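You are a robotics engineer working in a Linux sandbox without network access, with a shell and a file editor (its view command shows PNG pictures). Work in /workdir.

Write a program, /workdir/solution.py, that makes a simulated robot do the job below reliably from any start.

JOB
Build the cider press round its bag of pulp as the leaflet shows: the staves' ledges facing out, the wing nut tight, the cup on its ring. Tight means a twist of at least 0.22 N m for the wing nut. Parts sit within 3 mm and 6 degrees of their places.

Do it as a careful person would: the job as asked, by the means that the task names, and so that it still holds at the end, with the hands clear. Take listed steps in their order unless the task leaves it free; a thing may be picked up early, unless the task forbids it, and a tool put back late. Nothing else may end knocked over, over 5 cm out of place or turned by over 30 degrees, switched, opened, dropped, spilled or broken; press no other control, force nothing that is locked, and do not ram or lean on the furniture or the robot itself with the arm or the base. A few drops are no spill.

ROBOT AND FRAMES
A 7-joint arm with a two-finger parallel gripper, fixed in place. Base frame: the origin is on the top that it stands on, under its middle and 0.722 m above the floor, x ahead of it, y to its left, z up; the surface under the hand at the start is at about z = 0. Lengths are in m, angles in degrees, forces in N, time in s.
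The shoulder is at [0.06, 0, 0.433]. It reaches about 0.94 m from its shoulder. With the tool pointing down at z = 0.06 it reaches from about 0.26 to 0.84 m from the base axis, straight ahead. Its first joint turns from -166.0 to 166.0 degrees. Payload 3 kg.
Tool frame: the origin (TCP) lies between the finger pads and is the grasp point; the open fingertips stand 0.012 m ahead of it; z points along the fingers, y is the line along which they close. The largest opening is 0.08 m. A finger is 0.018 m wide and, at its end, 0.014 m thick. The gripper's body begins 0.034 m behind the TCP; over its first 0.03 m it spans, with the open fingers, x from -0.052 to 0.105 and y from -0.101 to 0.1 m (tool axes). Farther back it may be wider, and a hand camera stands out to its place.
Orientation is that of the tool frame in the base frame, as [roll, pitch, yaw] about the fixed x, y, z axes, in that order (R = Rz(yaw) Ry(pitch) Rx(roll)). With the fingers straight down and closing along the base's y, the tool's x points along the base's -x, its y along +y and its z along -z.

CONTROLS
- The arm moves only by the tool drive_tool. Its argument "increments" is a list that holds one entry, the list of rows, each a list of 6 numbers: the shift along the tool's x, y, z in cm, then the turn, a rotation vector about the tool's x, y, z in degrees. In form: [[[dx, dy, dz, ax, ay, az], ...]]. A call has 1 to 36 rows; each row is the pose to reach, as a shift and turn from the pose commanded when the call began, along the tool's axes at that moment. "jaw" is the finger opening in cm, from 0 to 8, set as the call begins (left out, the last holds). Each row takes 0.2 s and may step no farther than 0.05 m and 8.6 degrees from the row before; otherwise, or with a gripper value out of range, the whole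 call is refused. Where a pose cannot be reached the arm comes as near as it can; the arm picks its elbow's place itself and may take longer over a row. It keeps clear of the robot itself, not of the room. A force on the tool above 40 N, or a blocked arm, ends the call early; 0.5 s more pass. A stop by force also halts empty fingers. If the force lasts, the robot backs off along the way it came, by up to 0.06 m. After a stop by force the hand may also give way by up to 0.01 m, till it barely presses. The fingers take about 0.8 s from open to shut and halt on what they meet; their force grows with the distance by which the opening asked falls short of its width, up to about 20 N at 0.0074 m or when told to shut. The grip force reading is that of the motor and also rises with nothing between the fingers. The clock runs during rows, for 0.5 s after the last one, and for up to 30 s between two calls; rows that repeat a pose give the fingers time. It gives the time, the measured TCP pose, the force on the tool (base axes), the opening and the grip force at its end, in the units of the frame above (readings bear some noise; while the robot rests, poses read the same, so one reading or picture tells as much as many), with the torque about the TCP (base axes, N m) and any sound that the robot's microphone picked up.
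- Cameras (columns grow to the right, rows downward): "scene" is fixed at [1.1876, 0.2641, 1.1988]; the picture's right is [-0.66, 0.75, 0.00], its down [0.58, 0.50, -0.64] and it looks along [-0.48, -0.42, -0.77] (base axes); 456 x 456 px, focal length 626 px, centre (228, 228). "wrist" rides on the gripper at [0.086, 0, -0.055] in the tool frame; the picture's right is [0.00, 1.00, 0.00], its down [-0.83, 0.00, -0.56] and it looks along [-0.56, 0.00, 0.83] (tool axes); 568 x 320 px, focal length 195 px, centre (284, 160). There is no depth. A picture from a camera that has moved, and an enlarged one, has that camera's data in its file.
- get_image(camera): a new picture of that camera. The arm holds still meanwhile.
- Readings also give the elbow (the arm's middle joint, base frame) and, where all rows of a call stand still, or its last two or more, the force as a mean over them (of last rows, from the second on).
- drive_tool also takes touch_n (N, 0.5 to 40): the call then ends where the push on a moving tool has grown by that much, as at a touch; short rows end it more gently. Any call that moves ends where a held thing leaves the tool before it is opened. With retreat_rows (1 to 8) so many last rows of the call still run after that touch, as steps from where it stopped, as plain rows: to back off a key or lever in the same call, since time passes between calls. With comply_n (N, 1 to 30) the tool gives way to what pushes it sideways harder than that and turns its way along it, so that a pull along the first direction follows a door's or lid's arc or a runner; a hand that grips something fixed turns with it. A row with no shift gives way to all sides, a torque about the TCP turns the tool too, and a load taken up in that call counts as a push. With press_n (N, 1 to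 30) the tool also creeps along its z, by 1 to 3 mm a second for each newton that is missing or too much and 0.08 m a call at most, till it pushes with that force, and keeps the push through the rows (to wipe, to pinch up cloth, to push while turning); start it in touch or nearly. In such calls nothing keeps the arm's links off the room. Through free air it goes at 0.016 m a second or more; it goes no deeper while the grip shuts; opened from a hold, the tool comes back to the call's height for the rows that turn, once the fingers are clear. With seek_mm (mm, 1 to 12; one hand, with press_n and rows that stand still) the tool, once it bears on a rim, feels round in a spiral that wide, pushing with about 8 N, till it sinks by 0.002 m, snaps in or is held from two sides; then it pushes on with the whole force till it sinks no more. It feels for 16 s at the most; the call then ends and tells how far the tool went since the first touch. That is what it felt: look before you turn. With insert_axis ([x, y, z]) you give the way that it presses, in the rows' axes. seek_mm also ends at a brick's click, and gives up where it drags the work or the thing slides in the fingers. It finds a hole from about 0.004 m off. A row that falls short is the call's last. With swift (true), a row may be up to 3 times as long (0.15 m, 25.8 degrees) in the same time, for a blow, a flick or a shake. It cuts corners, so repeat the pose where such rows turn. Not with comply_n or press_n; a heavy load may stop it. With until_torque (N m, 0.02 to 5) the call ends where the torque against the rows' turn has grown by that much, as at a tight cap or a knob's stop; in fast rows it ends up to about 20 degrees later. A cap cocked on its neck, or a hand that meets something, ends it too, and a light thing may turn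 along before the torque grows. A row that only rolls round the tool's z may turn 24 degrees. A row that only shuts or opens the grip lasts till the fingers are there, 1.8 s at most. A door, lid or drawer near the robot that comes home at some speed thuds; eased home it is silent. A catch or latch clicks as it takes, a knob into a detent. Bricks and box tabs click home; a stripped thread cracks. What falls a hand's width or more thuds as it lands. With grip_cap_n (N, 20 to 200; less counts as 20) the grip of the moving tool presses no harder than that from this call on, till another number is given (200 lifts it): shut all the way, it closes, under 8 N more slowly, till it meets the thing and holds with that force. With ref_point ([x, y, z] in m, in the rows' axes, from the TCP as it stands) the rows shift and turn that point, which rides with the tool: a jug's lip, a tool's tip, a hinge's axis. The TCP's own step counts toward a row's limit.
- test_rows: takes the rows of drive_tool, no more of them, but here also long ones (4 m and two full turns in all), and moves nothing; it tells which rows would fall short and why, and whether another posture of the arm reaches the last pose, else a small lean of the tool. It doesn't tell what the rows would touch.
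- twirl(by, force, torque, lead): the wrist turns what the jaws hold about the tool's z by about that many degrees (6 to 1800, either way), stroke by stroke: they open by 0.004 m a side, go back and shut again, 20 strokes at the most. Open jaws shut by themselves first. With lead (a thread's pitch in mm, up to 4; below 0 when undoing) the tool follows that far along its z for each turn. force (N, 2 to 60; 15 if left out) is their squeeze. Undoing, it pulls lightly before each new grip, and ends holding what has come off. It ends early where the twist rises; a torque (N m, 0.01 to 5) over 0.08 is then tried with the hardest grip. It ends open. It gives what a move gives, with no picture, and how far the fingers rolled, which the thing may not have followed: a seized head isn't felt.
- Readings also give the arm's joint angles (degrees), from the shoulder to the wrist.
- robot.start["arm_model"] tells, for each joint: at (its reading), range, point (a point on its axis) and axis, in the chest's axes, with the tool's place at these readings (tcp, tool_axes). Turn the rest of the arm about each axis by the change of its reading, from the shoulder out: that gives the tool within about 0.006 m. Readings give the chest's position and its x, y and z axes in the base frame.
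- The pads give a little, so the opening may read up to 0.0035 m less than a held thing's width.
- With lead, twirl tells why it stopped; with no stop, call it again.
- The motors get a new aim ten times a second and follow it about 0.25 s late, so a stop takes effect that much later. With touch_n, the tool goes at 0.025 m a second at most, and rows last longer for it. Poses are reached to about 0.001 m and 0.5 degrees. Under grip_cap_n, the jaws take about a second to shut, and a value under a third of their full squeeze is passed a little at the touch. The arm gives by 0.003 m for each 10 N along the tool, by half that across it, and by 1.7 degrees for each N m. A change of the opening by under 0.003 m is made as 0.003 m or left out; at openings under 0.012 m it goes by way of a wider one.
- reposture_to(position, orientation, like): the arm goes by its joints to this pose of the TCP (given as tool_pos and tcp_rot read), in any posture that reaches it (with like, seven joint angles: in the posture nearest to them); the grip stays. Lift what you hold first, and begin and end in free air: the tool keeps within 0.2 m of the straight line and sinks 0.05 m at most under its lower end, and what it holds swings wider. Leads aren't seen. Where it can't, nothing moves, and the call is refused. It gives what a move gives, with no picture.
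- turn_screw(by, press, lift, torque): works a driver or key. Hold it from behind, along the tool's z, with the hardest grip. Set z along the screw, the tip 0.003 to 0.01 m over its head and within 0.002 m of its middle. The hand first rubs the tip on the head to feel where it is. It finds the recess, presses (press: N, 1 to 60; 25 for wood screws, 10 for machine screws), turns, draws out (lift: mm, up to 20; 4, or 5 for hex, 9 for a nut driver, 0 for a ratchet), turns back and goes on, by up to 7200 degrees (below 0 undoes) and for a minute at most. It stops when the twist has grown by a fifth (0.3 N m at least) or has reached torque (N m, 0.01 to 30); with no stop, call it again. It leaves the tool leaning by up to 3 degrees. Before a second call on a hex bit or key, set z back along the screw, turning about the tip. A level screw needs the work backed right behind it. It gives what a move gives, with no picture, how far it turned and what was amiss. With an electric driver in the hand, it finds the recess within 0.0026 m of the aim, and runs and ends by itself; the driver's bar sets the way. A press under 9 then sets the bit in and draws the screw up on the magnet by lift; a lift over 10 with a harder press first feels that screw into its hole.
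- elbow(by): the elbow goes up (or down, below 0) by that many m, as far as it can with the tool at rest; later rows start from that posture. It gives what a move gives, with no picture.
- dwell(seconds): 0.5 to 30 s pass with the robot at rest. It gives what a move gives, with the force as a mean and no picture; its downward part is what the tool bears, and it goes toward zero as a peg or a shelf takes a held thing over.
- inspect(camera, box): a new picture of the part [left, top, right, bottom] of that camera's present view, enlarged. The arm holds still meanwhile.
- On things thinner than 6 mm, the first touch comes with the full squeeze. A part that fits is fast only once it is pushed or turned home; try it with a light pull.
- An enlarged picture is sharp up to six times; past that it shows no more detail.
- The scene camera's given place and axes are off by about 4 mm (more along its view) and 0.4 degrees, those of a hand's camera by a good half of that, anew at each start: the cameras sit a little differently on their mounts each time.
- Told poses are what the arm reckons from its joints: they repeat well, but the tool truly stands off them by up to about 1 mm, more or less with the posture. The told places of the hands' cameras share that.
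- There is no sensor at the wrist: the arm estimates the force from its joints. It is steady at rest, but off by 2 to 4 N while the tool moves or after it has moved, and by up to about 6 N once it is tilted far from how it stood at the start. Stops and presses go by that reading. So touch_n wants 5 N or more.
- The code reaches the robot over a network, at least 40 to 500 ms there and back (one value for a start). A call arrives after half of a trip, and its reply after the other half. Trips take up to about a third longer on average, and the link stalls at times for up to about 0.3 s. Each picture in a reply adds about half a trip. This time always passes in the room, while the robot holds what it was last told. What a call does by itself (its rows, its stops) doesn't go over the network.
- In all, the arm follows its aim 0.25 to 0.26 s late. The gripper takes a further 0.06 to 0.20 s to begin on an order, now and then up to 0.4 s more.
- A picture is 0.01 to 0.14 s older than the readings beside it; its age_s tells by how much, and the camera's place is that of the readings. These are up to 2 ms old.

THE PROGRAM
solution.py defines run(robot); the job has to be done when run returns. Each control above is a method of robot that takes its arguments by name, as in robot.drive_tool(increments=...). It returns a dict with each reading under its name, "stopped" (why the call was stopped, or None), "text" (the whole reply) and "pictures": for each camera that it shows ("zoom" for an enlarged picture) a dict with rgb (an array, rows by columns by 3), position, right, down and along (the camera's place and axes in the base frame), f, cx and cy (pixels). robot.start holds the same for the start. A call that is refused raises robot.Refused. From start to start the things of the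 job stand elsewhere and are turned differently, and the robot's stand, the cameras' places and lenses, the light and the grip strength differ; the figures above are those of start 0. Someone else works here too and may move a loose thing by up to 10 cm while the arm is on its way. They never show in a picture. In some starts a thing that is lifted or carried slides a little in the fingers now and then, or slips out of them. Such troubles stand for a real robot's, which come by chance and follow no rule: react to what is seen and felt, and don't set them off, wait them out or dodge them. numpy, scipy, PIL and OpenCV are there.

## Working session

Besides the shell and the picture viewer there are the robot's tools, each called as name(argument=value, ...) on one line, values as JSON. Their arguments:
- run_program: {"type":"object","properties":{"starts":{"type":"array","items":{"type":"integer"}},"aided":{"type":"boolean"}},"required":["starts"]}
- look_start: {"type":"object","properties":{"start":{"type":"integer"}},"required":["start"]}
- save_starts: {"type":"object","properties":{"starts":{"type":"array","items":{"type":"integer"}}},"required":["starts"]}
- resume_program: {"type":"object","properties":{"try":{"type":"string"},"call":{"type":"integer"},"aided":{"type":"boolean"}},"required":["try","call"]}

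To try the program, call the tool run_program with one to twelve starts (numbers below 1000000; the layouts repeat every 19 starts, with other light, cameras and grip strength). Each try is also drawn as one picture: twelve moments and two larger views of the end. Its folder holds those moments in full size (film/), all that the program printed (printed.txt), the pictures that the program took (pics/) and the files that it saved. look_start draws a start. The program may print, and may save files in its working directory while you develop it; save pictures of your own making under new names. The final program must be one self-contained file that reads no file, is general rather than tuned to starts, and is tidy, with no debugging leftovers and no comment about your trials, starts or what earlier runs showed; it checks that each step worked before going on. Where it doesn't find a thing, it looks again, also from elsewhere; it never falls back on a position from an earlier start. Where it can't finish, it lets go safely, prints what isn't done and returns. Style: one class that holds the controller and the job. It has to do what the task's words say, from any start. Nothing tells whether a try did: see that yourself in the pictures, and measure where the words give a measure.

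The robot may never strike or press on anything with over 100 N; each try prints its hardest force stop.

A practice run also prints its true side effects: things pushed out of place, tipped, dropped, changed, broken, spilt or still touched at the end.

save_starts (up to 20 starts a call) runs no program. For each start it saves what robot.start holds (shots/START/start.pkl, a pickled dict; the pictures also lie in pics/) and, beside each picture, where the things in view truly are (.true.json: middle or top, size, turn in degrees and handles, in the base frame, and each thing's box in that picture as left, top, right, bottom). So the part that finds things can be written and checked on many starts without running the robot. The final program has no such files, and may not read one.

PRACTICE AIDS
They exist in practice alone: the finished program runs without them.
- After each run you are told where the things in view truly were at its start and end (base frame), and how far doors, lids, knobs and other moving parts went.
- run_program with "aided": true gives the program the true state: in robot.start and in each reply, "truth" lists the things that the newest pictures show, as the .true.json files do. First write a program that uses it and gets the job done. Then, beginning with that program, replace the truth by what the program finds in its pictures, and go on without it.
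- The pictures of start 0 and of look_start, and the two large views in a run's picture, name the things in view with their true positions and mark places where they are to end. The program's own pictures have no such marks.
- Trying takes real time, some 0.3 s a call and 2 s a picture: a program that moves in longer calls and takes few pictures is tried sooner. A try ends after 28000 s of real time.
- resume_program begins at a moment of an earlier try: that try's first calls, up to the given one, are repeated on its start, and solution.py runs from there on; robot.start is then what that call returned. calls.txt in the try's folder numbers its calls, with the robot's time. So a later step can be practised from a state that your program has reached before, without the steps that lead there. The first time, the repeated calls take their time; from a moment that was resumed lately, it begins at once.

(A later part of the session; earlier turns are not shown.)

View /workdir/pics/views.png

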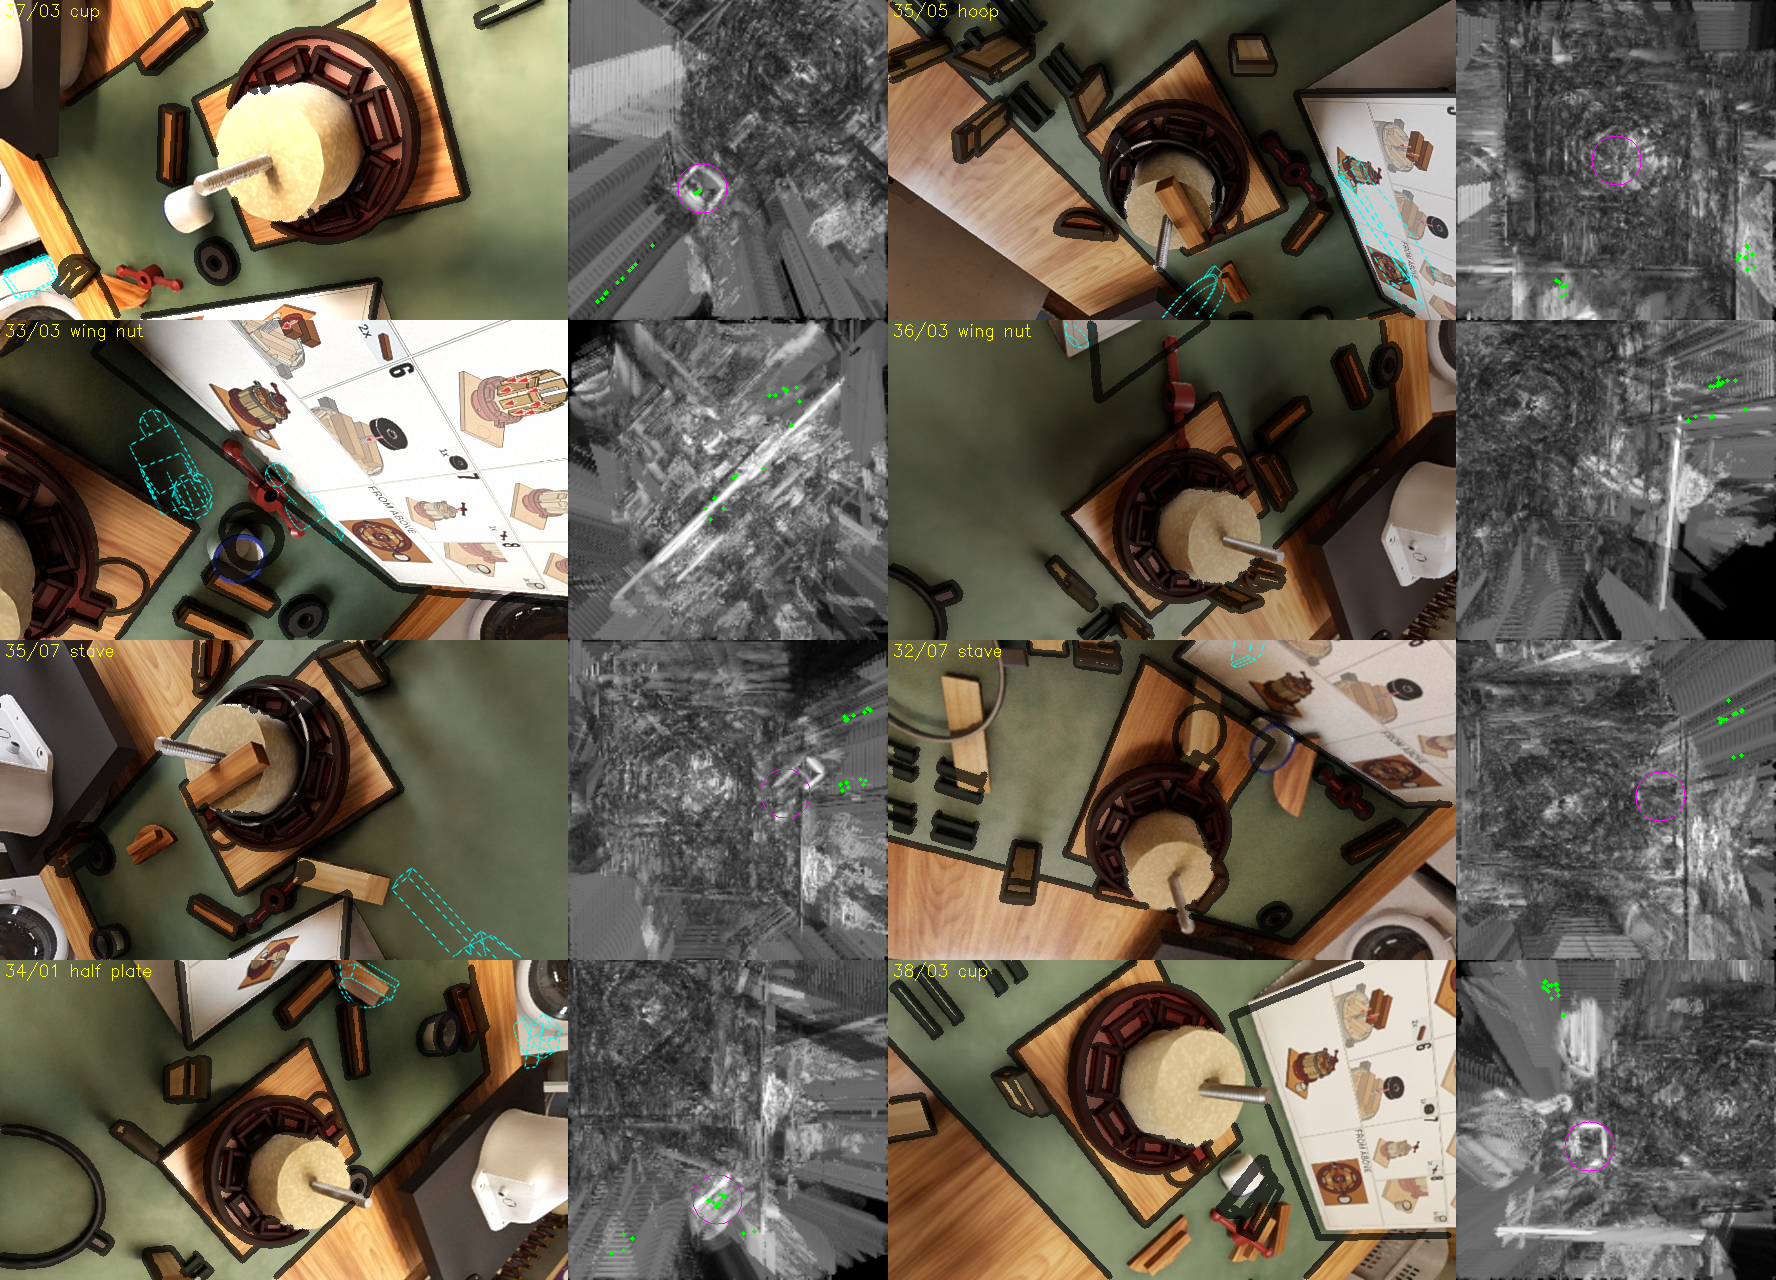

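```bash
cd /workdir; export OMP_NUM_THREADS=1 OPENBLAS_NUM_THREADS=1; cat > dev/t_leaf.py <<'E'
from droplib import *
ims=[]
for a,j in (('36/01',0),('36/02',1),('36/03',0),('36/03',1),('36/03',2),('36/08',0),('33/02',0),('33/03',0),('33/03',1),('38/01',0),('38/03',0),('38/07',1)):
    d,V,K,t=getdrop('runs/020_start%s/drop%s.pk'%tuple(a.split('/'))); 
    m=K[1]; c=carry(m.pose,[-.2,-.12,.1]); 
    if a[3:] in('01','02','08','07'): j=int(np.argmax([in_frame(v,carry(m.pose,m.shape.marks[m.shape.marks[:,2]>.04])).sum() for v in V]))
    im=overlay(G,V[j],[m],K,1.0); cv2.putText(im,a+' %d'%j,(4,16),0,.55,(0,255,255),1); ims.append(im)
grid(ims,3,'pics/views.png')
E
python3 dev/t_leaf.py; grep "^mat" runs/020*/log.txt | cut -c1-150
```

```text
runs/020_start31/log.txt:mat [0.4  0.27 0.  ] 90.16 [0.77, 3254.78] [ 0.0036 -0.0013  0.0016 -0.0001 -0.0043 -0.0029]
runs/020_start32/log.txt:mat [0.4  0.34 0.  ] 90.15 [0.72, 2746.19] [-0.0035 -0.0032 -0.0037  0.0013 -0.0013 -0.003 ]
runs/020_start33/log.txt:mat [0.59 0.02 0.  ] 45.84 [0.76, 3033.66] [ 0.0014 -0.0003 -0.0003  0.0035 -0.0054 -0.0011]
runs/020_start34/log.txt:mat [0.4  0.35 0.  ] 90.02 [0.76, 2410.08] [ 0.0006 -0.0003 -0.0027  0.0026 -0.0038  0.0016]
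runs/020_start35/log.txt:mat [0.39 0.34 0.  ] 88.88 [0.76, 2785.82] [ 0.0001  0.0008 -0.0016  0.0021 -0.0036  0.0009]
runs/020_start36/log.txt:mat [0.39 0.35 0.  ] 90.01 [0.76, 2686.24] [ 0.0013  0.0016 -0.003  -0.0009 -0.0015 -0.0042]
runs/020_start37/log.txt:mat [ 0.52 -0.03  0.  ] 44.64 [0.78, 3396.67] [-0.0013 -0.0017 -0.0017 -0.0001 -0.0013 -0.0025]
runs/020_start38/log.txt:mat [ 0.39 -0.39  0.  ] -1.07 [0.73, 3201.92] [-0.0012  0.001   0.     -0.0042 -0.0017 -0.002 ]
```

View /workdir/pics/views.png

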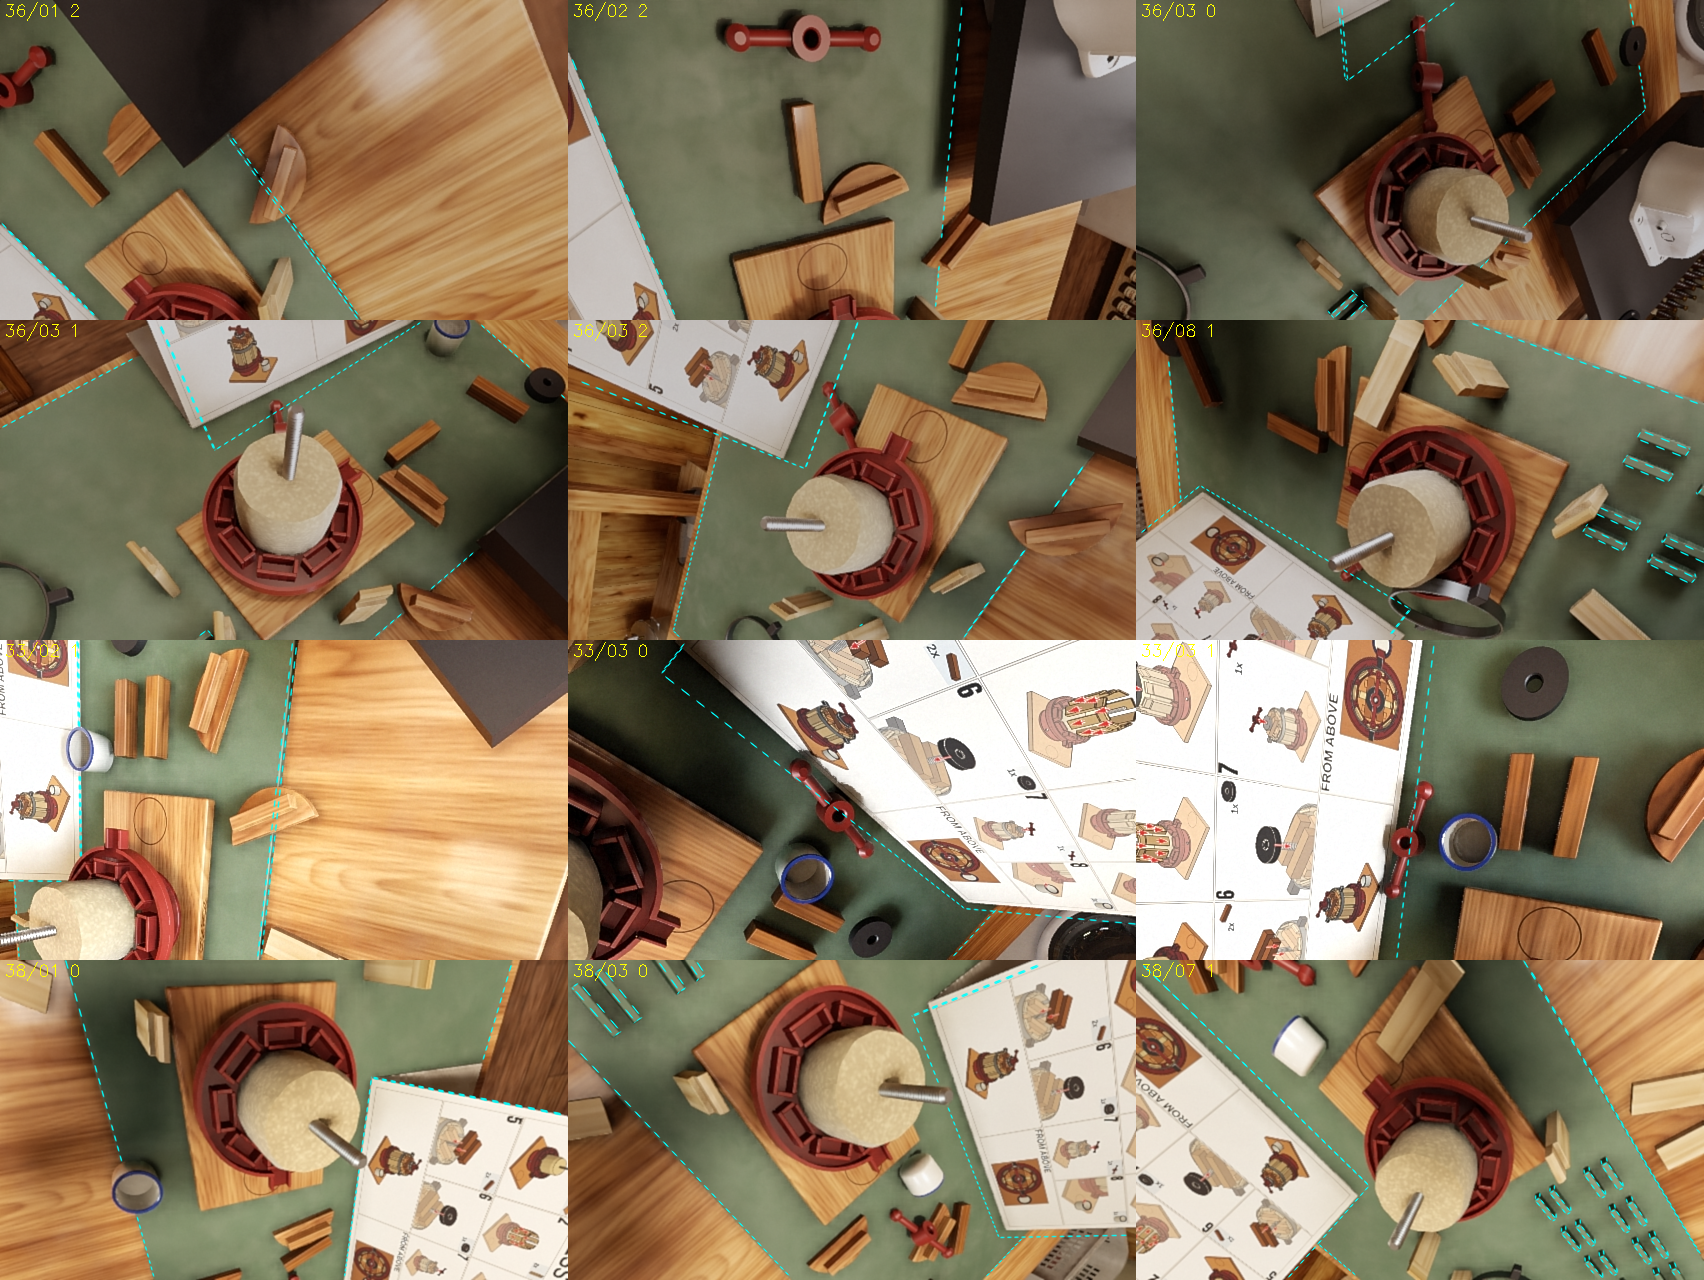

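```bash
cd /workdir; export OMP_NUM_THREADS=1 OPENBLAS_NUM_THREADS=1; python3 - <<'E'
s=open('dev/t_fallen.py').read()
s=s.replace("    return (total / count)\n","    return total / np.maximum(count,P['mc'])\n").replace("pieces=48)","pieces=48,mc=5,leaf=1,sig=0.15,R=.2,bon=4)")
s=s.replace("    return mask\n","""    if P['leaf']:
        for t in known[:2]:
            pts=carry(t.pose,t.shape.skin[t.shape.skin[:,2]>.03]); loc=(pts-eye)@view.pose[:3,2]
            for (x,y),r in zip(project(view,pts[loc>.05]),view.f*.006/loc[loc>.05]):
                if -50<x<620 and -50<y<370: cv2.circle(mask,(int(x),int(y)),int(r)+1,1,-1)
    return mask
""")
s=s.replace("    odds=strength.ravel().astype(float)**P['pw']","    odds=(strength.astype(float)**P['pw']*np.exp(-.5*np.sum((cells-cells.mean((0,1)))**2,2).T/P['sig']**2)[...,None]).ravel()")
s=s.replace("(w.sum(1)+4)","(w.sum(1)+P['bon'])").replace(",.22,.22,CELL)",",P['R'],P['R'],CELL)")
s=s.replace("    b=int(np.argmax([f.support for f in fits]));","""    oth=[any(NAMES.get(u['name'],u['name'])==d['name'] and np.linalg.norm(middle_of(f)-u['centre'])<.012 for u in d['truth']) and e>20 for f,e in zip(fits,err)]
    for f,o in zip(fits,oth): f.support*=not o
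    b=int(np.argmax([f.support for f in fits]));""")
s=s.replace("    print(a,'%-6s'","    if err[b]>12 or fits[b].support<.56 or 'v' in P: print(a,'%-6s'").replace("35/13 35/04","35/04").replace("33/03 34/03 36/03 31/03","34/03 36/03 31/03")
open('dev/t_fallen.py','w').write(s)
E
(python3 dev/t_fallen.py odd > /tmp/a.txt 2>&1 &  python3 dev/t_fallen.py odd K=30 pw=2 N=400000 > /tmp/b.txt 2>&1; wait); cat /tmp/a.txt /tmp/b.txt | sed 's/np.float64//g' | cut -c1-140
```

```text
37/03 cup    1.9 0.8 s best #6 sup 0.38 err 6 up 174 | true [(4, 0.32), (5, 0.33), (6, 0.38)] | false 0.16
32/10 disc   1.9 0.7 s best #5 sup 0.47 err 150 up 97 | true [] | false 0.47
35/11 half p 1.9 0.9 s best #9 sup 0.41 err 311 up 153 | true [] | false 0.41
37/02 half p 1.8 0.9 s best #9 sup 0.57 err 116 up 1 | true [] | false 0.57
31/12 half p 1.9 1.0 s best #5 sup 0.52 err 58 up 132 | true [] | false 0.52
34/05 hoop   2.2 1.8 s best #9 sup 0.48 err 7 up 168 | true [] | false 0.43
33/07 stave  1.8 0.9 s best #3 sup 0.25 err 130 up 21 | true [] | false 0.25
34/06 stave  1.9 1.0 s best #11 sup 0.39 err 265 up 90 | true [] | false 0.39
32/07 stave  2.0 0.8 s best #6 sup 0.37 err 137 up 95 | true [] | false 0.37
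38/08 stave  2.0 0.9 s best #10 sup 0.27 err 234 up 118 | true [] | false 0.27
31/03 wing n 1.8 0.7 s best #8 sup 0.48 err 244 up 80 | true [] | false 0.48
22 33
37/03 cup    3.4 2.1 s best #22 sup 0.52 err 3 up 88 | true [(1, 0.32), (2, 0.41), (6, 0.34)] | false 0.24
38/03 cup    3.0 1.9 s best #18 sup 0.64 err 190 up 99 | true [(1, 0.39), (2, 0.3), (3, 0.61)] | false 0.64
32/10 disc   3.2 1.4 s best #1 sup 0.53 err 138 up 82 | true [] | false 0.53
35/11 half p 3.0 2.0 s best #14 sup 0.51 err 304 up 160 | true [] | false 0.51
37/02 half p 2.8 2.0 s best #10 sup 0.57 err 116 up 1 | true [] | false 0.57
31/12 half p 3.0 2.0 s best #5 sup 0.43 err 106 up 140 | true [] | false 0.43
34/05 hoop   3.6 3.6 s best #17 sup 0.51 err 6 up 9 | true [(13, 0.5), (17, 0.51), (26, 0.49)] | false 0.39
31/06 hoop   3.2 3.9 s best #22 sup 0.54 err 12 up 10 | true [(8, 0.45)] | false 0.37
34/06 stave  2.7 1.9 s best #16 sup 0.40 err 263 up 90 | true [] | false 0.40
32/07 stave  3.2 1.8 s best #24 sup 0.34 err 141 up 85 | true [] | false 0.34
34/03 wing n 3.1 3.1 s best #2 sup 0.51 err -1 up 4 | true [(0, 0.49), (1, 0.34), (2, 0.51)] | false 0.00
31/03 wing n 3.1 1.6 s best #11 sup 0.56 err 252 up 81 | true [] | false 0.56
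24 33
```

```bash
cd /workdir; export OMP_NUM_THREADS=1 OPENBLAS_NUM_THREADS=1; rm -rf /tmp/dev_bak_ctx8; cp -r dev /tmp/dev_bak_ctx8; python3 - <<'E'
import sys; sys.path.insert(0,'/workdir/dev')
from ed import *
sub('p1_geom','from scipy.ndimage import gaussian_filter1d','from scipy.ndimage import gaussian_filter, gaussian_filter1d')
sub('p5_find','''
SURE, LIKELY = 0.6, 0.42''','')
sub('p5_find','''LEVEL = MAT_HEIGHT / 2
''','''LEVEL = MAT_HEIGHT / 2
VOXEL = np.float32([CELL, CELL, LEVEL])
SURE, LIKELY, POSSIBLE = 0.6, 0.42, 0.3
''')
sub('p5_find','''def edge_field(views, cells, height):
    """The edges on which the pictures agree in a level plane: two parts for level ones, one for upright ones."""''','''def edge_field(views, cells, height, masks=None):
    """The edges on which the pictures agree in a level plane: two parts for level ones, one for upright ones.

    With masks, only the pixels that they keep are heeded, and it takes four pictures to agree fully.
    """''')
sub('p5_find','''    for view in views:
        lens =''','''    for k, view in enumerate(views):
        lens =''')
sub('p5_find','''        flat, seen = (cv2.warpPerspective(image, warp, (columns, rows), flags=cv2.INTER_LINEAR | cv2.WARP_INVERSE_MAP)
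                      for image in (cv2.GaussianBlur(view.image, None, 0.7), np.ones(view.size[::-1], np.uint8)))
''','''        whole = np.ones(view.size[::-1], np.uint8)
        flat, seen, kept = (cv2.warpPerspective(image, warp, (columns, rows), flags=cv2.INTER_LINEAR | cv2.WARP_INVERSE_MAP)
                            for image in (cv2.GaussianBlur(view.image, None, 0.7), whole, masks[k] if masks else whole))
''')
sub('p5_find','(seen[part] / (size * (size + 0.06)))','(seen[part] * kept[part] / (size * (size + 0.06)))')
sub('p5_find','return (total / count).astype(np.float16)','return (total / np.maximum(count, 5 if masks else 1)).astype(np.float16)')
sub('p5_find','flips = [Z] if abs(thing.pose[2, 2]) > 0.7 else [X, Y, Z]','flips = [Z] if thing.pose[2, 2] > 0.97 else [X, Y, Z]')
sub('p5_find','if best.support > 0.3 and best.name == "stave":','if best.support > POSSIBLE and best.name == "stave":')
open('/workdir/dev/p5_find.py','a').write('''

def unexplained(view, known):
    """A mask of the pixels that lie neither on an edge of a known thing nor on the leaflet or the robot's stand."""
    eye, pixels = view.pose[:3, 3], np.stack(np.meshgrid(*[np.arange(2, n, 4) for n in view.size]), -1)
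    rays = np.insert((pixels.reshape(-1, 2) - view.centre) / view.f, 2, 1, axis=1) @ view.pose[:3, :3].T
    mask = in_sight(view, eye + rays * (0.03 - eye[2]) / rays[:, 2:], [t for t in known if t.name not in PARTS])
    mask = cv2.resize(np.float32(mask).reshape(pixels.shape[:2]), view.size)
    for thing in known:
        shape = thing.shape
        seen = showing(shape, carry(inverse(thing.pose), eye))
        seen[seen] = in_sight(view, carry(thing.pose, shape.mid[seen]), known)
        ends = carry(thing.pose, np.stack([shape.mid - shape.half, shape.mid + shape.half], 1)[seen])
        cv2.polylines(mask, np.int32(project(view, ends).round()), False, 0, 5)
    return mask


def agreement(shape, pieces, axes, middles, volume):
    """For many poses at once, how well those edge pieces of the shape lie on the edges in the volume."""
    def turned(vectors):
        return (np.float32(axes) @ np.float32(vectors[pieces]).T).transpose(1, 0, 2)

    voxels = (turned(shape.mid - shape.centre) + np.float32(middles).T[..., None]) / VOXEL[:, None, None]
    edges = volume.reshape(-1, 3).take(np.ravel_multi_index(np.int32(voxels + 0.5), volume.shape[:3], "clip"), 0)
    (x, y, z), up1, up2 = turned(unit(shape.half)), turned(shape.n1)[2], turned(shape.n2)[2]
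    weight = np.clip(np.where(shape.sharp[pieces], 0.45 + np.maximum(up1, up2), 1 - np.abs(up1 + up2)), 0, 1)
    along = edges[..., 0] * (x * x - y * y) + edges[..., 1] * 2 * x * y + edges[..., 2] * z * z
    return np.sum(weight * np.sqrt(np.maximum(along, 0)), 1) / (weight.sum(1) + 4)


def swarm(shape, volume, rng, count):
    """Poses by chance, as axes and middles, each with one edge piece of the shape on a strong edge in the volume."""
    odds = np.maximum(np.hypot(volume[..., 0], volume[..., 1]), volume[..., 2]).ravel().astype(float) ** 3
    voxels = np.unravel_index(rng.choice(len(odds), count, p=odds / odds.sum()), volume.shape[:3])
    yaw = np.arctan2(volume[voxels][:, 1], volume[voxels][:, 0]) / 2 + np.pi * rng.integers(2, size=count)
    angles = np.c_[yaw, rng.uniform(-1.5, 1.5, count) * rng.random(count) ** 2, rng.uniform(0, 2 * np.pi, count)]
    along, side, piece = unit(shape.half), unit(np.cross(shape.half, shape.n1)), rng.integers(len(shape.mid), size=count)
    axes = Rotation.from_euler("ZYX", angles).as_matrix() @ np.stack([along, side, np.cross(along, side)], 1)[piece]
    return axes, np.transpose(voxels) * VOXEL - np.einsum("nij,nj->ni", axes, (shape.mid - shape.centre)[piece])


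def propose_fallen(name, views, cells, height, known, rng):
    """Poses in any attitude, up to that height, at which the part would explain edges that nothing else does."""
    shape, masks = SHAPES[name], [unexplained(view, known) for view in views]
    volume = np.stack([edge_field(views, cells, z, masks).transpose(1, 0, 2) for z in np.arange(0, height, LEVEL)], 2)
    volume = np.pad(np.float32(volume[1:-1, 1:-1, 1:]), [(1, 1)] * 3 + [(0, 0)])
    soft, odds = gaussian_filter(volume, (1, 1, 0.6, 0)), np.linalg.norm(shape.half, axis=1) * (0.5 + shape.sharp)
    pieces = rng.choice(len(odds), min(len(odds), 90), False, odds / odds.sum())
    axes, middles = swarm(shape, volume, rng, 400000)
    scores = np.concatenate([agreement(shape, pieces[:40], *some, soft) for some in zip(np.split(axes, 40), np.split(middles, 40))])
    for keep, step, field in ((3000, 3, soft), (1500, 2, soft), (700, 1.4, soft), (500, 1, volume), (500, 0.7, volume)):
        best = np.argsort(-scores)[:keep]
        axes, middles, scores = axes[best], middles[best], np.zeros(keep)
        for twists in np.linspace(0, 1.4, 20)[:, None, None] * rng.normal(0, step * MM, (20, keep, 6)):
            tried = Rotation.from_rotvec(1.6 * twists[:, 3:] / shape.radius).as_matrix() @ axes, middles + twists[:, :3]
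            score = agreement(shape, pieces, *tried, field)
            better, scores = score > scores, np.maximum(score, scores)
            axes[better], middles[better] = tried[0][better], tried[1][better]
    frame, earlier = pose(cells[0, 0]) @ turn(Z, bearing(cells[0, 1] - cells[0, 0])), []
    for k in np.argsort(-scores):
        at = frame @ pose(middles[k], axes[k]) @ pose(-shape.centre)
        if all(np.percentile(skin.query(carry(at, shape.marks))[0], 90) > 0.006 for skin in earlier):
            earlier.append(cKDTree(carry(at, shape.skin)))
            yield at


def righted(thing):
    """The thing, in that one of the ways round in which it looks the same that is most nearly upright."""
    middle, step = pose(thing.shape.centre), {"block": 90, "disc": 180, "hoop": 180}.get(thing.name, 360)
    at = max((thing.pose @ middle @ turn(X, a) @ inverse(middle) for a in range(0, 360, step)), key=lambda t: t[2, 2])
    thing.pose = at @ turn(Z, bearing(at[2]) * (thing.name in ROUND))
    return thing


def find_lost(name, guesses, views, cells, height, known, mat, rng):
    """The three best fits of a lost part: at the guesses, in its plain rests or, failing these, lying anyhow."""
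    def fits_in(thing):
        return sinking(thing, mat) < 0.006 and not any(overlap(thing, other) for other in known)

    fits = [examine(make_thing(name, at), views, known, mat, rng) for at in guesses]
    fits = [t for t in fits if not any(overlap(t, other) for other in known if other.name == name)]
    fits += find_parts({name: 1}, views, cells, known, mat, rng)
    if name != "stand" and not best_apart(fits, 1, SURE + 0.1):
        fallen = filter(fits_in, (make_thing(name, at) for at in propose_fallen(name, views, cells, height, known, rng)))
        fallen = filter(fits_in, [refit(t, views, known, leeway(3, 3, 4, 4), rng) for t in islice(fallen, 30)])
        fallen = [refit(t, views, known, leeway(2, 2, 3, 3), rng) for t in best_apart(fallen, 3, POSSIBLE)]
        fits += [examine(righted(t), views, known, mat, rng) for t in fallen]
    return [righted(t) for t in best_apart(fits, 3, POSSIBLE)]
''')
sub('p1_geom','from itertools import product, takewhile','from itertools import islice, product, takewhile')
E
cat > dev/t_lost.py <<'E'
from droplib import *
G['log']=lambda *a:None
sel=[a for a in sys.argv[1:] if '=' not in a]
odd='35/04 33/13 37/03 32/03 38/03 31/13 32/10 35/11 37/02 37/01 34/02 34/01 32/01 31/12 35/05 34/05 32/05 36/06 31/06 35/06 35/07 37/10 33/07 33/10 34/06 34/07 32/07 36/08 38/08 38/07 34/03 36/03 31/03'.split()
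if sel[0]=='odd': sel=odd[int(sel[1])::2]
ok=0
for a in sel:
    d,V,K,t=getdrop('runs/020_start%s/drop%s.pk'%tuple(a.split('/'))); rng=np.random.default_rng(0); t0=time.time()
    cells=lattice(pose(carry(d['last'],SHAPES[d['name']].centre)*(X+Y)),.18,.18,CELL)
    F=find_lost(d['name'],[d['last']],V,cells,.245,K,K[1],rng)
    err=[1000*np.linalg.norm(middle_of(f)-t['centre']) if t else -1 for f in F]
    oth=[any(NAMES.get(u['name'],u['name'])==d['name'] and np.linalg.norm(middle_of(f)-u['centre'])<.012 for u in d['truth']) and e>20 for f,e in zip(F,err)]
    good=[f for f,e in zip(F,err) if e<12]; ok+=bool(good)
    if good: pickle.dump(good[0].pose,open('/tmp/lost_%s.pk'%a.replace('/','_'),'wb'))
    print(a,'%-6s %.0fs'%(d['name'][:6],time.time()-t0),t and t['tilt'],' | '.join('%.2f e%.0f%s up%.0f'%(f.support,e,'*'*o,angle(f.pose[:3,2],Z)) for f,e,o in zip(F,err,oth)),'' if good else 'MISS')
print(ok,len(sel))
E
(python3 dev/t_lost.py odd 0 > /tmp/a.txt 2>&1 &  python3 dev/t_lost.py odd 1 > /tmp/b.txt 2>&1; wait); cat /tmp/a.txt /tmp/b.txt | cut -c1-140
```

```text
block [0.42] [[0.34, False], [0.29, False], [0.17, False], [0.41, True], [0.24, False], [0.29, False], [0.28, False]]
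Traceback (most recent call last):
  File "/workdir/dev/t_lost.py", line 15, in <module>
    print(a,'%-6s %.0fs'%(d['name'][:6],time.time()-t0),t and t['tilt'],' | '.join('%.2f e%.0f%s up%.0f'%(f.support,e,'*'*o,angle(f.pose[:3,
                                                                        ~~~~~~~~~~^^^^^^^^^^^^^^^^^^^^^^^^^^^^^^^^^^^^^^^^^^^^^^^^^^^^^^^^^^
  File "/workdir/dev/t_lost.py", line 15, in <genexpr>
    print(a,'%-6s %.0fs'%(d['name'][:6],time.time()-t0),t and t['tilt'],' | '.join('%.2f e%.0f%s up%.0f'%(f.support,e,'*'*o,angle(f.pose[:3,
                                                                                                                      ~~~^~
TypeError: can't multiply sequence by non-int of type 'numpy.bool'
block [0.69] []
Traceback (most recent call last):
  File "/workdir/dev/t_lost.py", line 15, in <module>
    print(a,'%-6s %.0fs'%(d['name'][:6],time.time()-t0),t and t['tilt'],' | '.join('%.2f e%.0f%s up%.0f'%(f.support,e,'*'*o,angle(f.pose[:3,
                                                                        ~~~~~~~~~~^^^^^^^^^^^^^^^^^^^^^^^^^^^^^^^^^^^^^^^^^^^^^^^^^^^^^^^^^^
  File "/workdir/dev/t_lost.py", line 15, in <genexpr>
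    print(a,'%-6s %.0fs'%(d['name'][:6],time.time()-t0),t and t['tilt'],' | '.join('%.2f e%.0f%s up%.0f'%(f.support,e,'*'*o,angle(f.pose[:3,
                                                                                                                      ~~~^~
TypeError: can't multiply sequence by non-int of type 'numpy.bool'
```

```bash
cd /workdir; export OMP_NUM_THREADS=1 OPENBLAS_NUM_THREADS=1; sed -i "s/'\*'\*o/'*'*int(o)/; s/^G\['log'\]=.*/find_lost.__globals__['log']=lambda *a:None/" dev/t_lost.py; (python3 dev/t_lost.py odd 0 > /tmp/a.txt 2>&1 &  python3 dev/t_lost.py odd 1 > /tmp/b.txt 2>&1; wait); cat /tmp/a.txt /tmp/b.txt | cut -c1-140
```

```text
35/04 block  6s 0 0.84 e1 up1 | 0.42 e220 up0 
37/03 cup    7s 87 0.52 e2 up90 
38/03 cup    7s 87 0.66 e2 up90 | 0.41 e163 up90 
32/10 disc   5s 25 0.47 e151 up80 | 0.43 e267 up32 | 0.30 e148 up87 MISS
37/02 half p 7s 180 0.91 e114* up180 | 0.59 e16 up0 MISS
34/02 half p 6s 124 0.77 e1 up124 | 0.34 e59 up80 
32/01 half p 7s 139 0.78 e0 up140 
35/05 hoop   8s 0  MISS
32/05 hoop   8s 8 0.69 e2 up10 
31/06 hoop   9s 0 0.46 e15 up1 MISS
35/07 stave  8s 109 0.83 e1 up108 | 0.33 e299 up158 
33/07 stave  7s 108 0.78 e3 up107 
34/06 stave  7s 90 0.38 e270 up88 | 0.37 e256 up97 MISS
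32/07 stave  7s 146 0.42 e63 up0 | 0.30 e134 up98 MISS
38/08 stave  7s 90 0.81 e224* up89 | 0.45 e14 up91 | 0.36 e228 up97 MISS
34/03 wing n 9s None 0.76 e-1 up90 
31/03 wing n 6s 90 0.56 e5 up0 | 0.49 e247 up81 | 0.46 e254 up95 
10 17
33/13 block  4s 0 0.84 e2 up1 | 0.72 e100* up0 
32/03 cup    8s 0 0.59 e7 up169 
31/13 cup    6s 39 0.51 e160 up87 | 0.32 e133 up80 MISS
35/11 half p 8s 126 0.44 e313 up137 MISS
37/01 half p 7s 180 0.92 e1 up180 
34/01 half p 8s 126 0.83 e2 up127 
31/12 half p 7s 54 0.47 e103 up81 MISS
34/05 hoop   9s 0 0.37 e127 up80 MISS
36/06 hoop   12s 42 0.70 e2 up42 | 0.32 e23 up57 
35/06 stave  9s 109 0.82 e1 up108 | 0.44 e41 up90 
37/10 stave  8s 90 0.79 e2 up89 
33/10 stave  1s 108 0.81 e80* up90 MISS
34/07 stave  8s 112 0.85 e0 up112 | 0.46 e68 up92 | 0.36 e130 up87 
36/08 stave  9s 112 0.85 e1 up111 | 0.59 e10 up113 | 0.32 e222 up82 
38/07 stave  7s 90 0.88 e2 up89 | 0.43 e85 up92 
36/03 wing n 10s None 0.79 e-1 up89 | 0.42 e-1 up80 
11 16
```

```bash
cd /workdir; export OMP_NUM_THREADS=1 OPENBLAS_NUM_THREADS=1; python3 - <<'E'
import sys; sys.path.insert(0,'/workdir/dev')
from ed import *
sub('p5_find','SURE, LIKELY, POSSIBLE = 0.6, 0.42, 0.3','CERTAIN, SURE, LIKELY, POSSIBLE = 0.7, 0.6, 0.42, 0.3')
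sub('p5_find','best_apart(fits, 1, SURE + 0.1)','best_apart(fits, 1, CERTAIN)')
sub('p5_find','''def likenesses(thing):
    """The thing, and the ways round that a stave can be mistaken for."""
    if thing.name != "stave":
        return [thing]
    flips = [Z] if thing.pose[2, 2] > 0.97 else [X, Y, Z]
    middle = pose(thing.shape.centre)
    return [thing, *[make_thing("stave", thing.pose @ middle @ turn(axis, 180) @ inverse(middle)) for axis in flips]]
''','''def spun(thing, axis, degrees):
    """A thing like this one, turned about one of its own axes through its middle."""
    middle = pose(thing.shape.centre)
    return make_thing(thing.name, thing.pose @ middle @ turn(axis, degrees) @ inverse(middle))


def likenesses(thing):
    """The thing, and the ways round that a stave can be mistaken for."""
    flips = [] if thing.name != "stave" else [Z] if thing.pose[2, 2] > 0.97 else [X, Y, Z]
    return [thing, *[spun(thing, axis, 180) for axis in flips]]
''')
sub('p5_find','''    middle, step = pose(thing.shape.centre), {"block": 90, "disc": 180, "hoop": 180}.get(thing.name, 360)
    at = max((thing.pose @ middle @ turn(X, a) @ inverse(middle) for a in range(0, 360, step)), key=lambda t: t[2, 2])
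''','''    step = {"block": 90, "disc": 180, "hoop": 180}.get(thing.name, 360)
    at = max((spun(thing, X, a).pose for a in range(0, 360, step)), key=lambda at: at[2, 2])
''')
sub('p5_find','''        fallen = [refit(t, views, known, leeway(2, 2, 3, 3), rng) for t in best_apart(fallen, 3, POSSIBLE)]
''','''        fallen = [refit(spun(t, X, a), views, known, leeway(2, 2, 3, 3), rng)
                  for t in best_apart(fallen, 3, POSSIBLE) for a in (0, 180)]
''')
cut('p8_job','    def look_near(self','    def measure_stand(self','''    def sightings(self, name, last):
        """Ever wider looks for a lost thing: pictures, cells, the height up to which it may lie, and likely poses."""
        centre, guesses = pose(carry(last, SHAPES[name].centre) * (X + Y)), [last]
        for span, first in ((130, 45), (200, 0)) if last.any() else ():
            points = carry(centre, lathe((span, 20), sides=8) * MM)
            if gap(centre, self.stand.pose)[0] < 0.2:
                points = np.r_[points, carry(self.stand.pose, TRAY)]
                guesses = [last, *[self.stand.pose @ seat.pose for seat in LEAFLET if seat.name == name and not self.occupant(seat)]]
            views = self.views_round(points, range(first, 360, 90), SHAPES[name].radius / 2, 0.42)
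            yield views, lattice(centre, *[1.4 * span * MM] * 2, CELL), 0.245, guesses
        for _ in range(2):
            yield self.survey(0.04), self.table_cells(), 0.1, []

    def find_again(self, thing):
        """Looks for a lost thing round where it was, and then over the whole table; doubtful finds get a close look."""
        thing.seat = None
        for views, cells, height, guesses in self.sightings(thing.name, thing.pose):
            self.look_round(views, thing)
            known = [t for t in self.others(thing) if not t.lost and not (t.seat and thing is self.stand)]
            fits = find_lost(thing.name, guesses, views, cells, height, known, self.mat, self.random)
            log("  search", thing.name, len(views), [(show(t.pose), t.support) for t in fits])
            log_views("search", views, fits, known)
            for fit in list(fits):
                if not best_apart(fits, 1, CERTAIN):
                    views = self.views_round(corners_of(fit), range(20, 360, 90), 0.025, 0.3)
                    cells = lattice(pose(middle_of(fit) * (X + Y)), *[fit.shape.radius + 0.04] * 2, CELL)
                    fits = [t for t in fits if t is not fit]
                    fits += find_lost(fit.name, [fit.pose], views, cells, middle_of(fit)[2] + 0.07, known, self.mat, self.random)
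                    log("  close look", thing.name, len(views), [(show(t.pose), t.support) for t in fits])
                    log_views("close", views, best_apart(fits, 1, 0), known)
            for fit in best_apart(fits, 1, SURE - 0.07):
                self.put(thing, fit.pose)
                thing.lost, self.footing = False, thing.pose if thing is self.stand else self.footing
                self.tell_ends(thing)
                self.note_seat(thing)
                return
        raise Impasse(f"a {thing.name} is not to be found")

''')
cut('p8_job','    def look_round(self','    def put(self','''    def look_round(self, views, skipped):
        """Checks that the loose parts near the camera, in wide pictures, are where they were."""
        for thing in self.loose():
            near = [v for v in views if gap(v.pose, thing.pose)[0] < 0.2 + v.f / 2000 and in_frame(v, corners_of(thing)).all()]
            if near and thing is not skipped and not thing.lost:
                fit = refit(make_thing(thing.name, thing.pose), near, self.others(thing), leeway(1.5, 0.3, 0.3, 2), self.random)
                log("    round", thing.name, thing.pose[:3, 3], gap(thing.pose, fit.pose), fit.support, fit.evidence)
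                thing.lost = fit.evidence > 20 and fit.support < 0.15
                thing.pose = grounded(fit, self.mat).pose if fit.evidence > 20 and fit.support > SURE else thing.pose

''')
sub('p8_job','self.look_round(thing)','self.look_round([self.snap()], thing)')
sub('p8_job','if thing.name == "stave" and abs(thing.pose[2, 2]) < 0.7:','if thing.name == "stave" and thing.pose[2, 2] < 0.97:')
E
grep -n "look_everywhere" dev/p8_job.py; python3 - <<'E'
import pickle,glob
for r in ('019_start21','019_start24','019_start26'):
    print(pickle.load(open(glob.glob('/workdir/runs/%s/state01.pk'%r)[0],'rb')).keys()) if 0 else None
import sys; sys.path.insert(0,'/workdir/dev')
from droplib import *
for a in ('35/07','37/03','33/07','38/08'):
    d,V,K,t=getdrop('runs/020_start%s/drop%s.pk'%tuple(a.split('/'))); print([round(v.f) for v in V])
E
```

```text
412:            self.things += self.look_everywhere(name, self.others())
[373, 424, 392, 382]
[451, 366, 396, 359]
[336, 355, 373, 447]
[442, 364, 376, 360]
```

```bash
cd /workdir; grep -B3 -A2 "no free way" runs/020_start35/log.txt | cut -c1-200 | head -24; echo; grep -B5 "stopped on its way" runs/020_start33/log.txt | cut -c1-220
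```

```text
  feel None short [-0.27  0.06 -0.3 ] force [ 1.7 -0.6 -0.7]
  gripped 0.0511 0.052 28.9 [ 1.6 -0.5 -0.5]
  held cup change [-0.08 -0.59 -1.73  4.56 -1.24 -0.63] support [0.77, 0.86] 46.0 0.0511
Setback: no free way for the arm.
Setback: no free way for the arm.
Setback: no free way for the arm.
Setback: no free way for the arm.
Setback: no free way for the arm.
cup [0.87] []
  search near cup 4 [['[322.4 -78.4   9. ][0.  0.  1.3]', 0.87]] [0.19]

  feel None short [0.53 0.47 0.9 ] force [0.  0.2 3.3]
  gripped 0.0319 0.0318 21.6 [0.  0.1 3.4]
  held stave change [-0.59  0.38 -1.8  -5.65 -1.7   7.16] support [0.67, 0.81] 47.99 0.0319
  STOP 385.7 the force on the tool passed its limit at 40 N (the readings are from after the stop); the commanded pose is now the measured one 0.04 [ 0.8 -1.4  1.7]
   swing off 56.04 [ 56.  32. -52. 128.  22.  47. -40.] [ 33.  40.  -0.  71. -25. 101. -84.] the force on the tool passed its limit at 40 N (the readings are from after the stop); the commanded pose is now the measured o
Setback: the arm was stopped on its way: the force on the tool passed its limit at 40 N (the readings are from after the stop); the commanded pose is now the measured one.
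```

```bash
cd /workdir; export OMP_NUM_THREADS=1 OPENBLAS_NUM_THREADS=1; grep -n "DROP\|STOP" runs/020_start33/log.txt | cut -c1-150 | sed -n 5,9p; grep -n -B3 -A1 " 385.7" runs/020_start33/calls.txt | cut -c1-330; cat > /tmp/c.py <<'E'
import sys; sys.path.insert(0,'/workdir/dev')
from droplib import *
d,V,K,t=getdrop('runs/020_start33/drop07.pk')
T=link_poses(np.array([56.,32,-52,128,22,47,-40]))[7]; print(show(T), show(inverse(K[2].pose)@T), K[2].name)
for k in K:
    c=clearance(hand_shape(40),T,make_clutter([k]),.05)
    if c<.05: print(k.name,c)
E
python3 /tmp/c.py
```

```text
87:DROP 5 hoop [752.  280.1 216.4][ 1.5 -6.8 91.5] [['[752.  283.1   9. ][ 0.   0.  91.6]', 0.76]]
96:  STOP 385.7 the force on the tool passed its limit at 40 N (the readings are from after the stop); the commanded pose is now the measured one 0.04
101:DROP 6 stave [538.4 -56.  118.9][   7.6   -7.7 -170.5] [['[576.5 -44.9  24.9][-90.    0.  -45.9]', 0.89]]
114:DROP 7 stave [590.6 280.8 205.9][ 0.5  0.  59.7] [['[493.4 386.3   6.9][141.2 -86.8   1.5]', 0.51]]
126:DROP 8 stave [321.  583.6 262.1][ -7.5 -22.9 144.2] []
226-226 379.6 s reposture_to
227-227 381.3 s drive_tool
228-228 384.1 s dwell
229:229 385.7 s reposture_to
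230-230 387.1 s reposture_to
[556.7   5.1 199.4][-176.7  -15.4 -152. ] [ 59.3  87.2 190.6][-176.7  -15.5  -17.7] stand
stand -0.0034743547
```

```bash
cd /workdir; export OMP_NUM_THREADS=1 OPENBLAS_NUM_THREADS=1; python3 - <<'E'
import sys; sys.path.insert(0,'/workdir/dev')
from ed import *
sub('p8_job','gap(v.pose, thing.pose)[0] < 0.2 + v.f / 2000','gap(v.pose, thing.pose)[0] < 1.3 * MM * v.f')
sub('p4_shapes','seat=None, lost=False)','seat=None, lost=at is NOWHERE, last=None)')
sub('p4_shapes','MAT_HEIGHT = 0.009\n','MAT_HEIGHT = 0.009\nNOWHERE = shift(z=-1)\n')
sub('p6_control','part.pose, part.lost = self.tool @ self.hold, True','part.pose, part.last, part.lost = NOWHERE, self.tool @ self.hold, True')
sub('p8_job','''        centre, guesses = pose(carry(last, SHAPES[name].centre) * (X + Y)), [last]
        for span, first in ((130, 45), (200, 0)) if last.any() else ():
''','''        for span, first in () if last is None else ((130, 45), (200, 0)):
            centre, guesses = pose(carry(last, SHAPES[name].centre) * (X + Y)), [last]
''')
sub('p8_job','self.sightings(thing.name, thing.pose):','self.sightings(thing.name, thing.last if thing.pose is NOWHERE else thing.pose):')
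sub('p8_job','''        for attempt in range(3):
            counts = {name: count - sum(t.name == name for t in self.things) for name, (count, _) in PARTS.items()}
            wanted = {name: count for name, count in counts.items() if count}
            if wanted:
                views = self.survey(0.04) if attempt else views
                self.things += find_parts(wanted, views, self.table_cells(), self.things, self.mat, self.random)
''','''        for attempt in range(3):
            if self.missing():
                views = self.survey(0.04) if attempt else views
                self.things += find_parts(self.missing(), views, self.table_cells(), self.things, self.mat, self.random)
''')
sub('p8_job','''        for thing in self.loose():
            self.tell_ends(thing)
''','''        for thing in self.loose():
            self.tell_ends(thing)
        self.things += [make_thing(name, NOWHERE) for name, count in self.missing().items() for _ in range(count)]
''')
sub('p8_job','''    def take_stock(self):''','''    def missing(self):
        counts = {name: count - sum(t.name == name for t in self.things) for name, (count, _) in PARTS.items()}
        return {name: count for name, count in counts.items() if count}

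    def take_stock(self):''')
sub('p8_job','''        for thing in self.others():
            if thing.lost:
                self.find_again(thing)
''','''        for thing in self.others() * 2:
            if thing.lost:
                self.find_again(thing)
''')
sub('p8_job','''        if not any(t.name == name for t in self.loose()):
            self.things += self.look_everywhere(name, self.others())
            self.tell_ends(self.things[-1])
''','')
# push
sub('p7_plan','move = self.plan_drag(thing, clutter)','move = self.plan_push(thing, thing.pose, clutter) or self.plan_drag(thing, clutter)')
sub('p7_plan','''else it is first dragged clear.''','''else it is first tipped up or dragged clear.''')
sub('p7_plan','yield Record(goal=None, tools=tools[:k + 1], opening=opening, end=motions[k] @ at, joints=joints)','yield Record(goal=None, presses=True, tools=tools[:k + 1], opening=opening, end=motions[k] @ at, joints=joints)')
sub('p7_plan','''                if any(pick and pick.cost < 4 / self.caution for pick in picks):''','''                if any(pick and pick.cost < 4 / self.caution for pick in picks) or self.plan_push(thing, end, clutter):''')
sub('p7_plan','''    def cramp(self''','''    def plan_push(self, thing, at, clutter):
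        """A push with the shut fingers, high on a part that lies overturned at that pose, to tip it toward upright."""
        if thing.name == "stave" or at[2, 2] > 0.35:
            return None
        points, itself = carry(at, thing.shape.skin), make_clutter([make_thing(thing.name, at)])
        points = points[points[:, 2] > points[:, 2].max() - 0.007]
        toward = bearing(-at[:3, 2] - 0.2 * at[:3, int(thing.name == "wing nut")])
        for aside, tilt, roll in product((0, -20, 20), (0, -15, 15, -30, 30), (0, 180)):
            frame = turn(Z, toward + aside)
            top = carry(inverse(frame), points)
            start = frame @ shift(top[:, 0].min() - 0.02, top[:, 1].mean(), top[:, 2].min()) @ turn(Y, tilt) @ turn(X, 180)
            tools = [pose(0.012 * k * frame[:3, 0]) @ start @ turn(Z, roll) @ shift(z=-0.012) for k in range(7)]
            rooms = [self.hand_room(tools[0], 0, itself, 70), *[self.hand_room(tool, 0, clutter, 70) for tool in tools]]
            joints = self.reach(clutter, tools[0] @ shift(z=-0.08), tools[0], tools[-1]) if min(rooms) > 0.003 * self.caution else None
            if joints is not None:
                return Record(thing=thing, goal=None, presses=False, tools=tools, opening=0, joints=joints)
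        return None

    def cramp(self''')
sub('p7_plan','''        return np.sqrt(min(counts))''','''        return np.sqrt(min(counts, default=0))''')
cut('p8_job','    def drag(self','    def release(self','''    def shove(self, move):
        """Drags a part over the ground with the fingertips pressed on its top, or tips it over from the side."""
        thing = move.thing
        start = self.approach(thing, move.tools[0], move.opening, move.joints[0])
        thing.lost = True
        if self.feel(shift(z=-0.005 * move.presses) @ start, 0.002) > 0.012 or bool(self.stopped) != move.presses:
            raise Mishap(f"the fingers did not come down at a {thing.name} as they should")
        tools = [self.aim @ inverse(move.tools[0]) @ tool for tool in move.tools]
        self.move(*tools[1:], stride=0.004, swing=3, **({"press_n": 10} if move.presses else {"touch_n": 10}))
        log("  dragged", self.stopped, self.force)
        self.above = self.aim @ shift(z=-0.08)
        if move.presses:
            thing.pose = self.aim @ inverse(tools[0]) @ thing.pose
        self.move(shift(z=0.006) @ self.aim, self.above, stride=0.015)
        if move.presses:
            self.confirm(thing)

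''')
sub('p8_job','else self.drag(move)','else self.shove(move)')
sub('dbg',"'DRAG',show(m.thing.pose),'to',show(m.end),","'DRAG' if m.presses else 'PUSH',show(m.thing.pose),'to',show(m.tools[-1]),")
E
cat > dev/t_oddplan.py <<'E'
from droplib import *
import os
find_lost.__globals__['log']=lambda *a:None
st=pickle.load(open('runs/019_start21/state01.pk','rb'))['start']
s0=pickle.load(open('shots/0/start.pkl','rb'))
for f in sorted(glob.glob('/tmp/lost_*.pk'))[int(sys.argv[1])::int(sys.argv[2])]:
    a=f[10:-3].replace('_','/'); d,V,K,t=getdrop('runs/020_start%s/drop%s.pk'%tuple(a.split('/')))
    job=CiderPress(Record(start=s0)); job.things=K; job.mat,job.stand=K[1],K[2]
    part=make_thing(d['name'],pickle.load(open(f,'rb'))); job.things.append(part); t0=time.time()
    seat=next(s for s in LEAFLET if s.name==part.name)
    try:
        m=job.plan([part],seat)
        r=('DRAG' if m.presses else 'PUSH')+' n%d'%len(m.tools) if not m.goal else ('seat' if m.goal.seat else 'stage%d'%m.depth)+' cost %.1f'%m.cost
    except Impasse as e: r='NONE'
    print(a,part.name,'up %.0f z %.0f'%(angle(part.pose[:3,2],Z),1000*middle_of(part)[2]),r,job.caution,'%.0fs'%(time.time()-t0),flush=True)
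E
(timeout 560 python3 dev/t_oddplan.py 0 2 > /tmp/a.txt 2>&1 &  timeout 560 python3 dev/t_oddplan.py 1 2 > /tmp/b.txt 2>&1; wait); cat /tmp/a.txt /tmp/b.txt | cut -c1-140
```

```text
31/03 wing nut up 0 z 22 DRAG n4 1.0 3s
32/03 cup up 169 z 52 DRAG n2 1.0 5s
33/07 stave up 107 z 16 stage2 cost 11.8 1.0 3s
34/01 half plate up 127 z 26 PUSH n7 1.0 1s
34/03 wing nut up 90 z 24 PUSH n7 0.6 1s
35/04 block up 1 z 164 seat cost 5.9 1.0 2s
35/07 stave up 108 z 26 DRAG n6 1.0 2s
36/06 hoop up 42 z 61 seat cost 7.1 1.0 1s
37/01 half plate up 180 z 23 DRAG n2 1.0 3s
37/10 stave up 89 z 32 DRAG n5 1.0 4s
38/07 stave up 89 z 33 stage1 cost 8.5 1.0 2s
32/01 half plate up 140 z 22 DRAG n3 1.0 3s
32/05 hoop up 10 z 25 seat cost 7.3 1.0 1s
33/13 block up 1 z 29 DRAG n3 1.0 3s
34/02 half plate up 124 z 18 PUSH n7 1.0 1s
34/07 stave up 112 z 31 stage1 cost 10.8 1.0 2s
35/06 stave up 108 z 26 DRAG n6 1.0 2s
36/03 wing nut up 89 z 27 DRAG n3 0.3 41s
36/08 stave up 111 z 28 DRAG n4 1.0 4s
37/03 cup up 90 z 36 PUSH n7 1.0 12s
38/03 cup up 90 z 36 seat cost 6.5 1.0 11s
```

```bash
cd /workdir; cat > dev/inject.py <<'E'


_travel=CiderPress.travel
def _travel2(job,joints):
    if not hasattr(job,'irng'): job.irng=np.random.default_rng(int(job.focal*100)); job.dropped={}
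    p=job.held
    if p and job.irng.random()<({'stave':0.13}.get(p.name,0.45))*0.3**job.dropped.get(id(p),0):
        route=job.route(job.joints,joints,job.clutter())
        if route:
            job.dropped[id(p)]=job.dropped.get(id(p),0)+1
            pts=[job.joints]+route; share=job.irng.uniform(0,len(route))*job.irng.uniform(.3,1); k=int(share)
            for q in route[:k]: job.swing_to(q)
            job.swing_to(pts[k]+(share-k)*(pts[k+1]-pts[k]))
            log('INJECT',p.name,show(job.tool@job.hold)); job.jaws(job.width+0.008); job.robot.dwell(seconds=1); job.jaws(0)
            log('INJECT did not fall')
    _travel(job,joints)
CiderPress.travel=_travel2
E
python3 dev/build.py inject; python3 -m pyflakes solution.py 2>/dev/null | head; python3 -c "import solution"; rm -rf runs/00* runs/01[0-8]* 2>/dev/null; echo
```

```text
2120 lines
```

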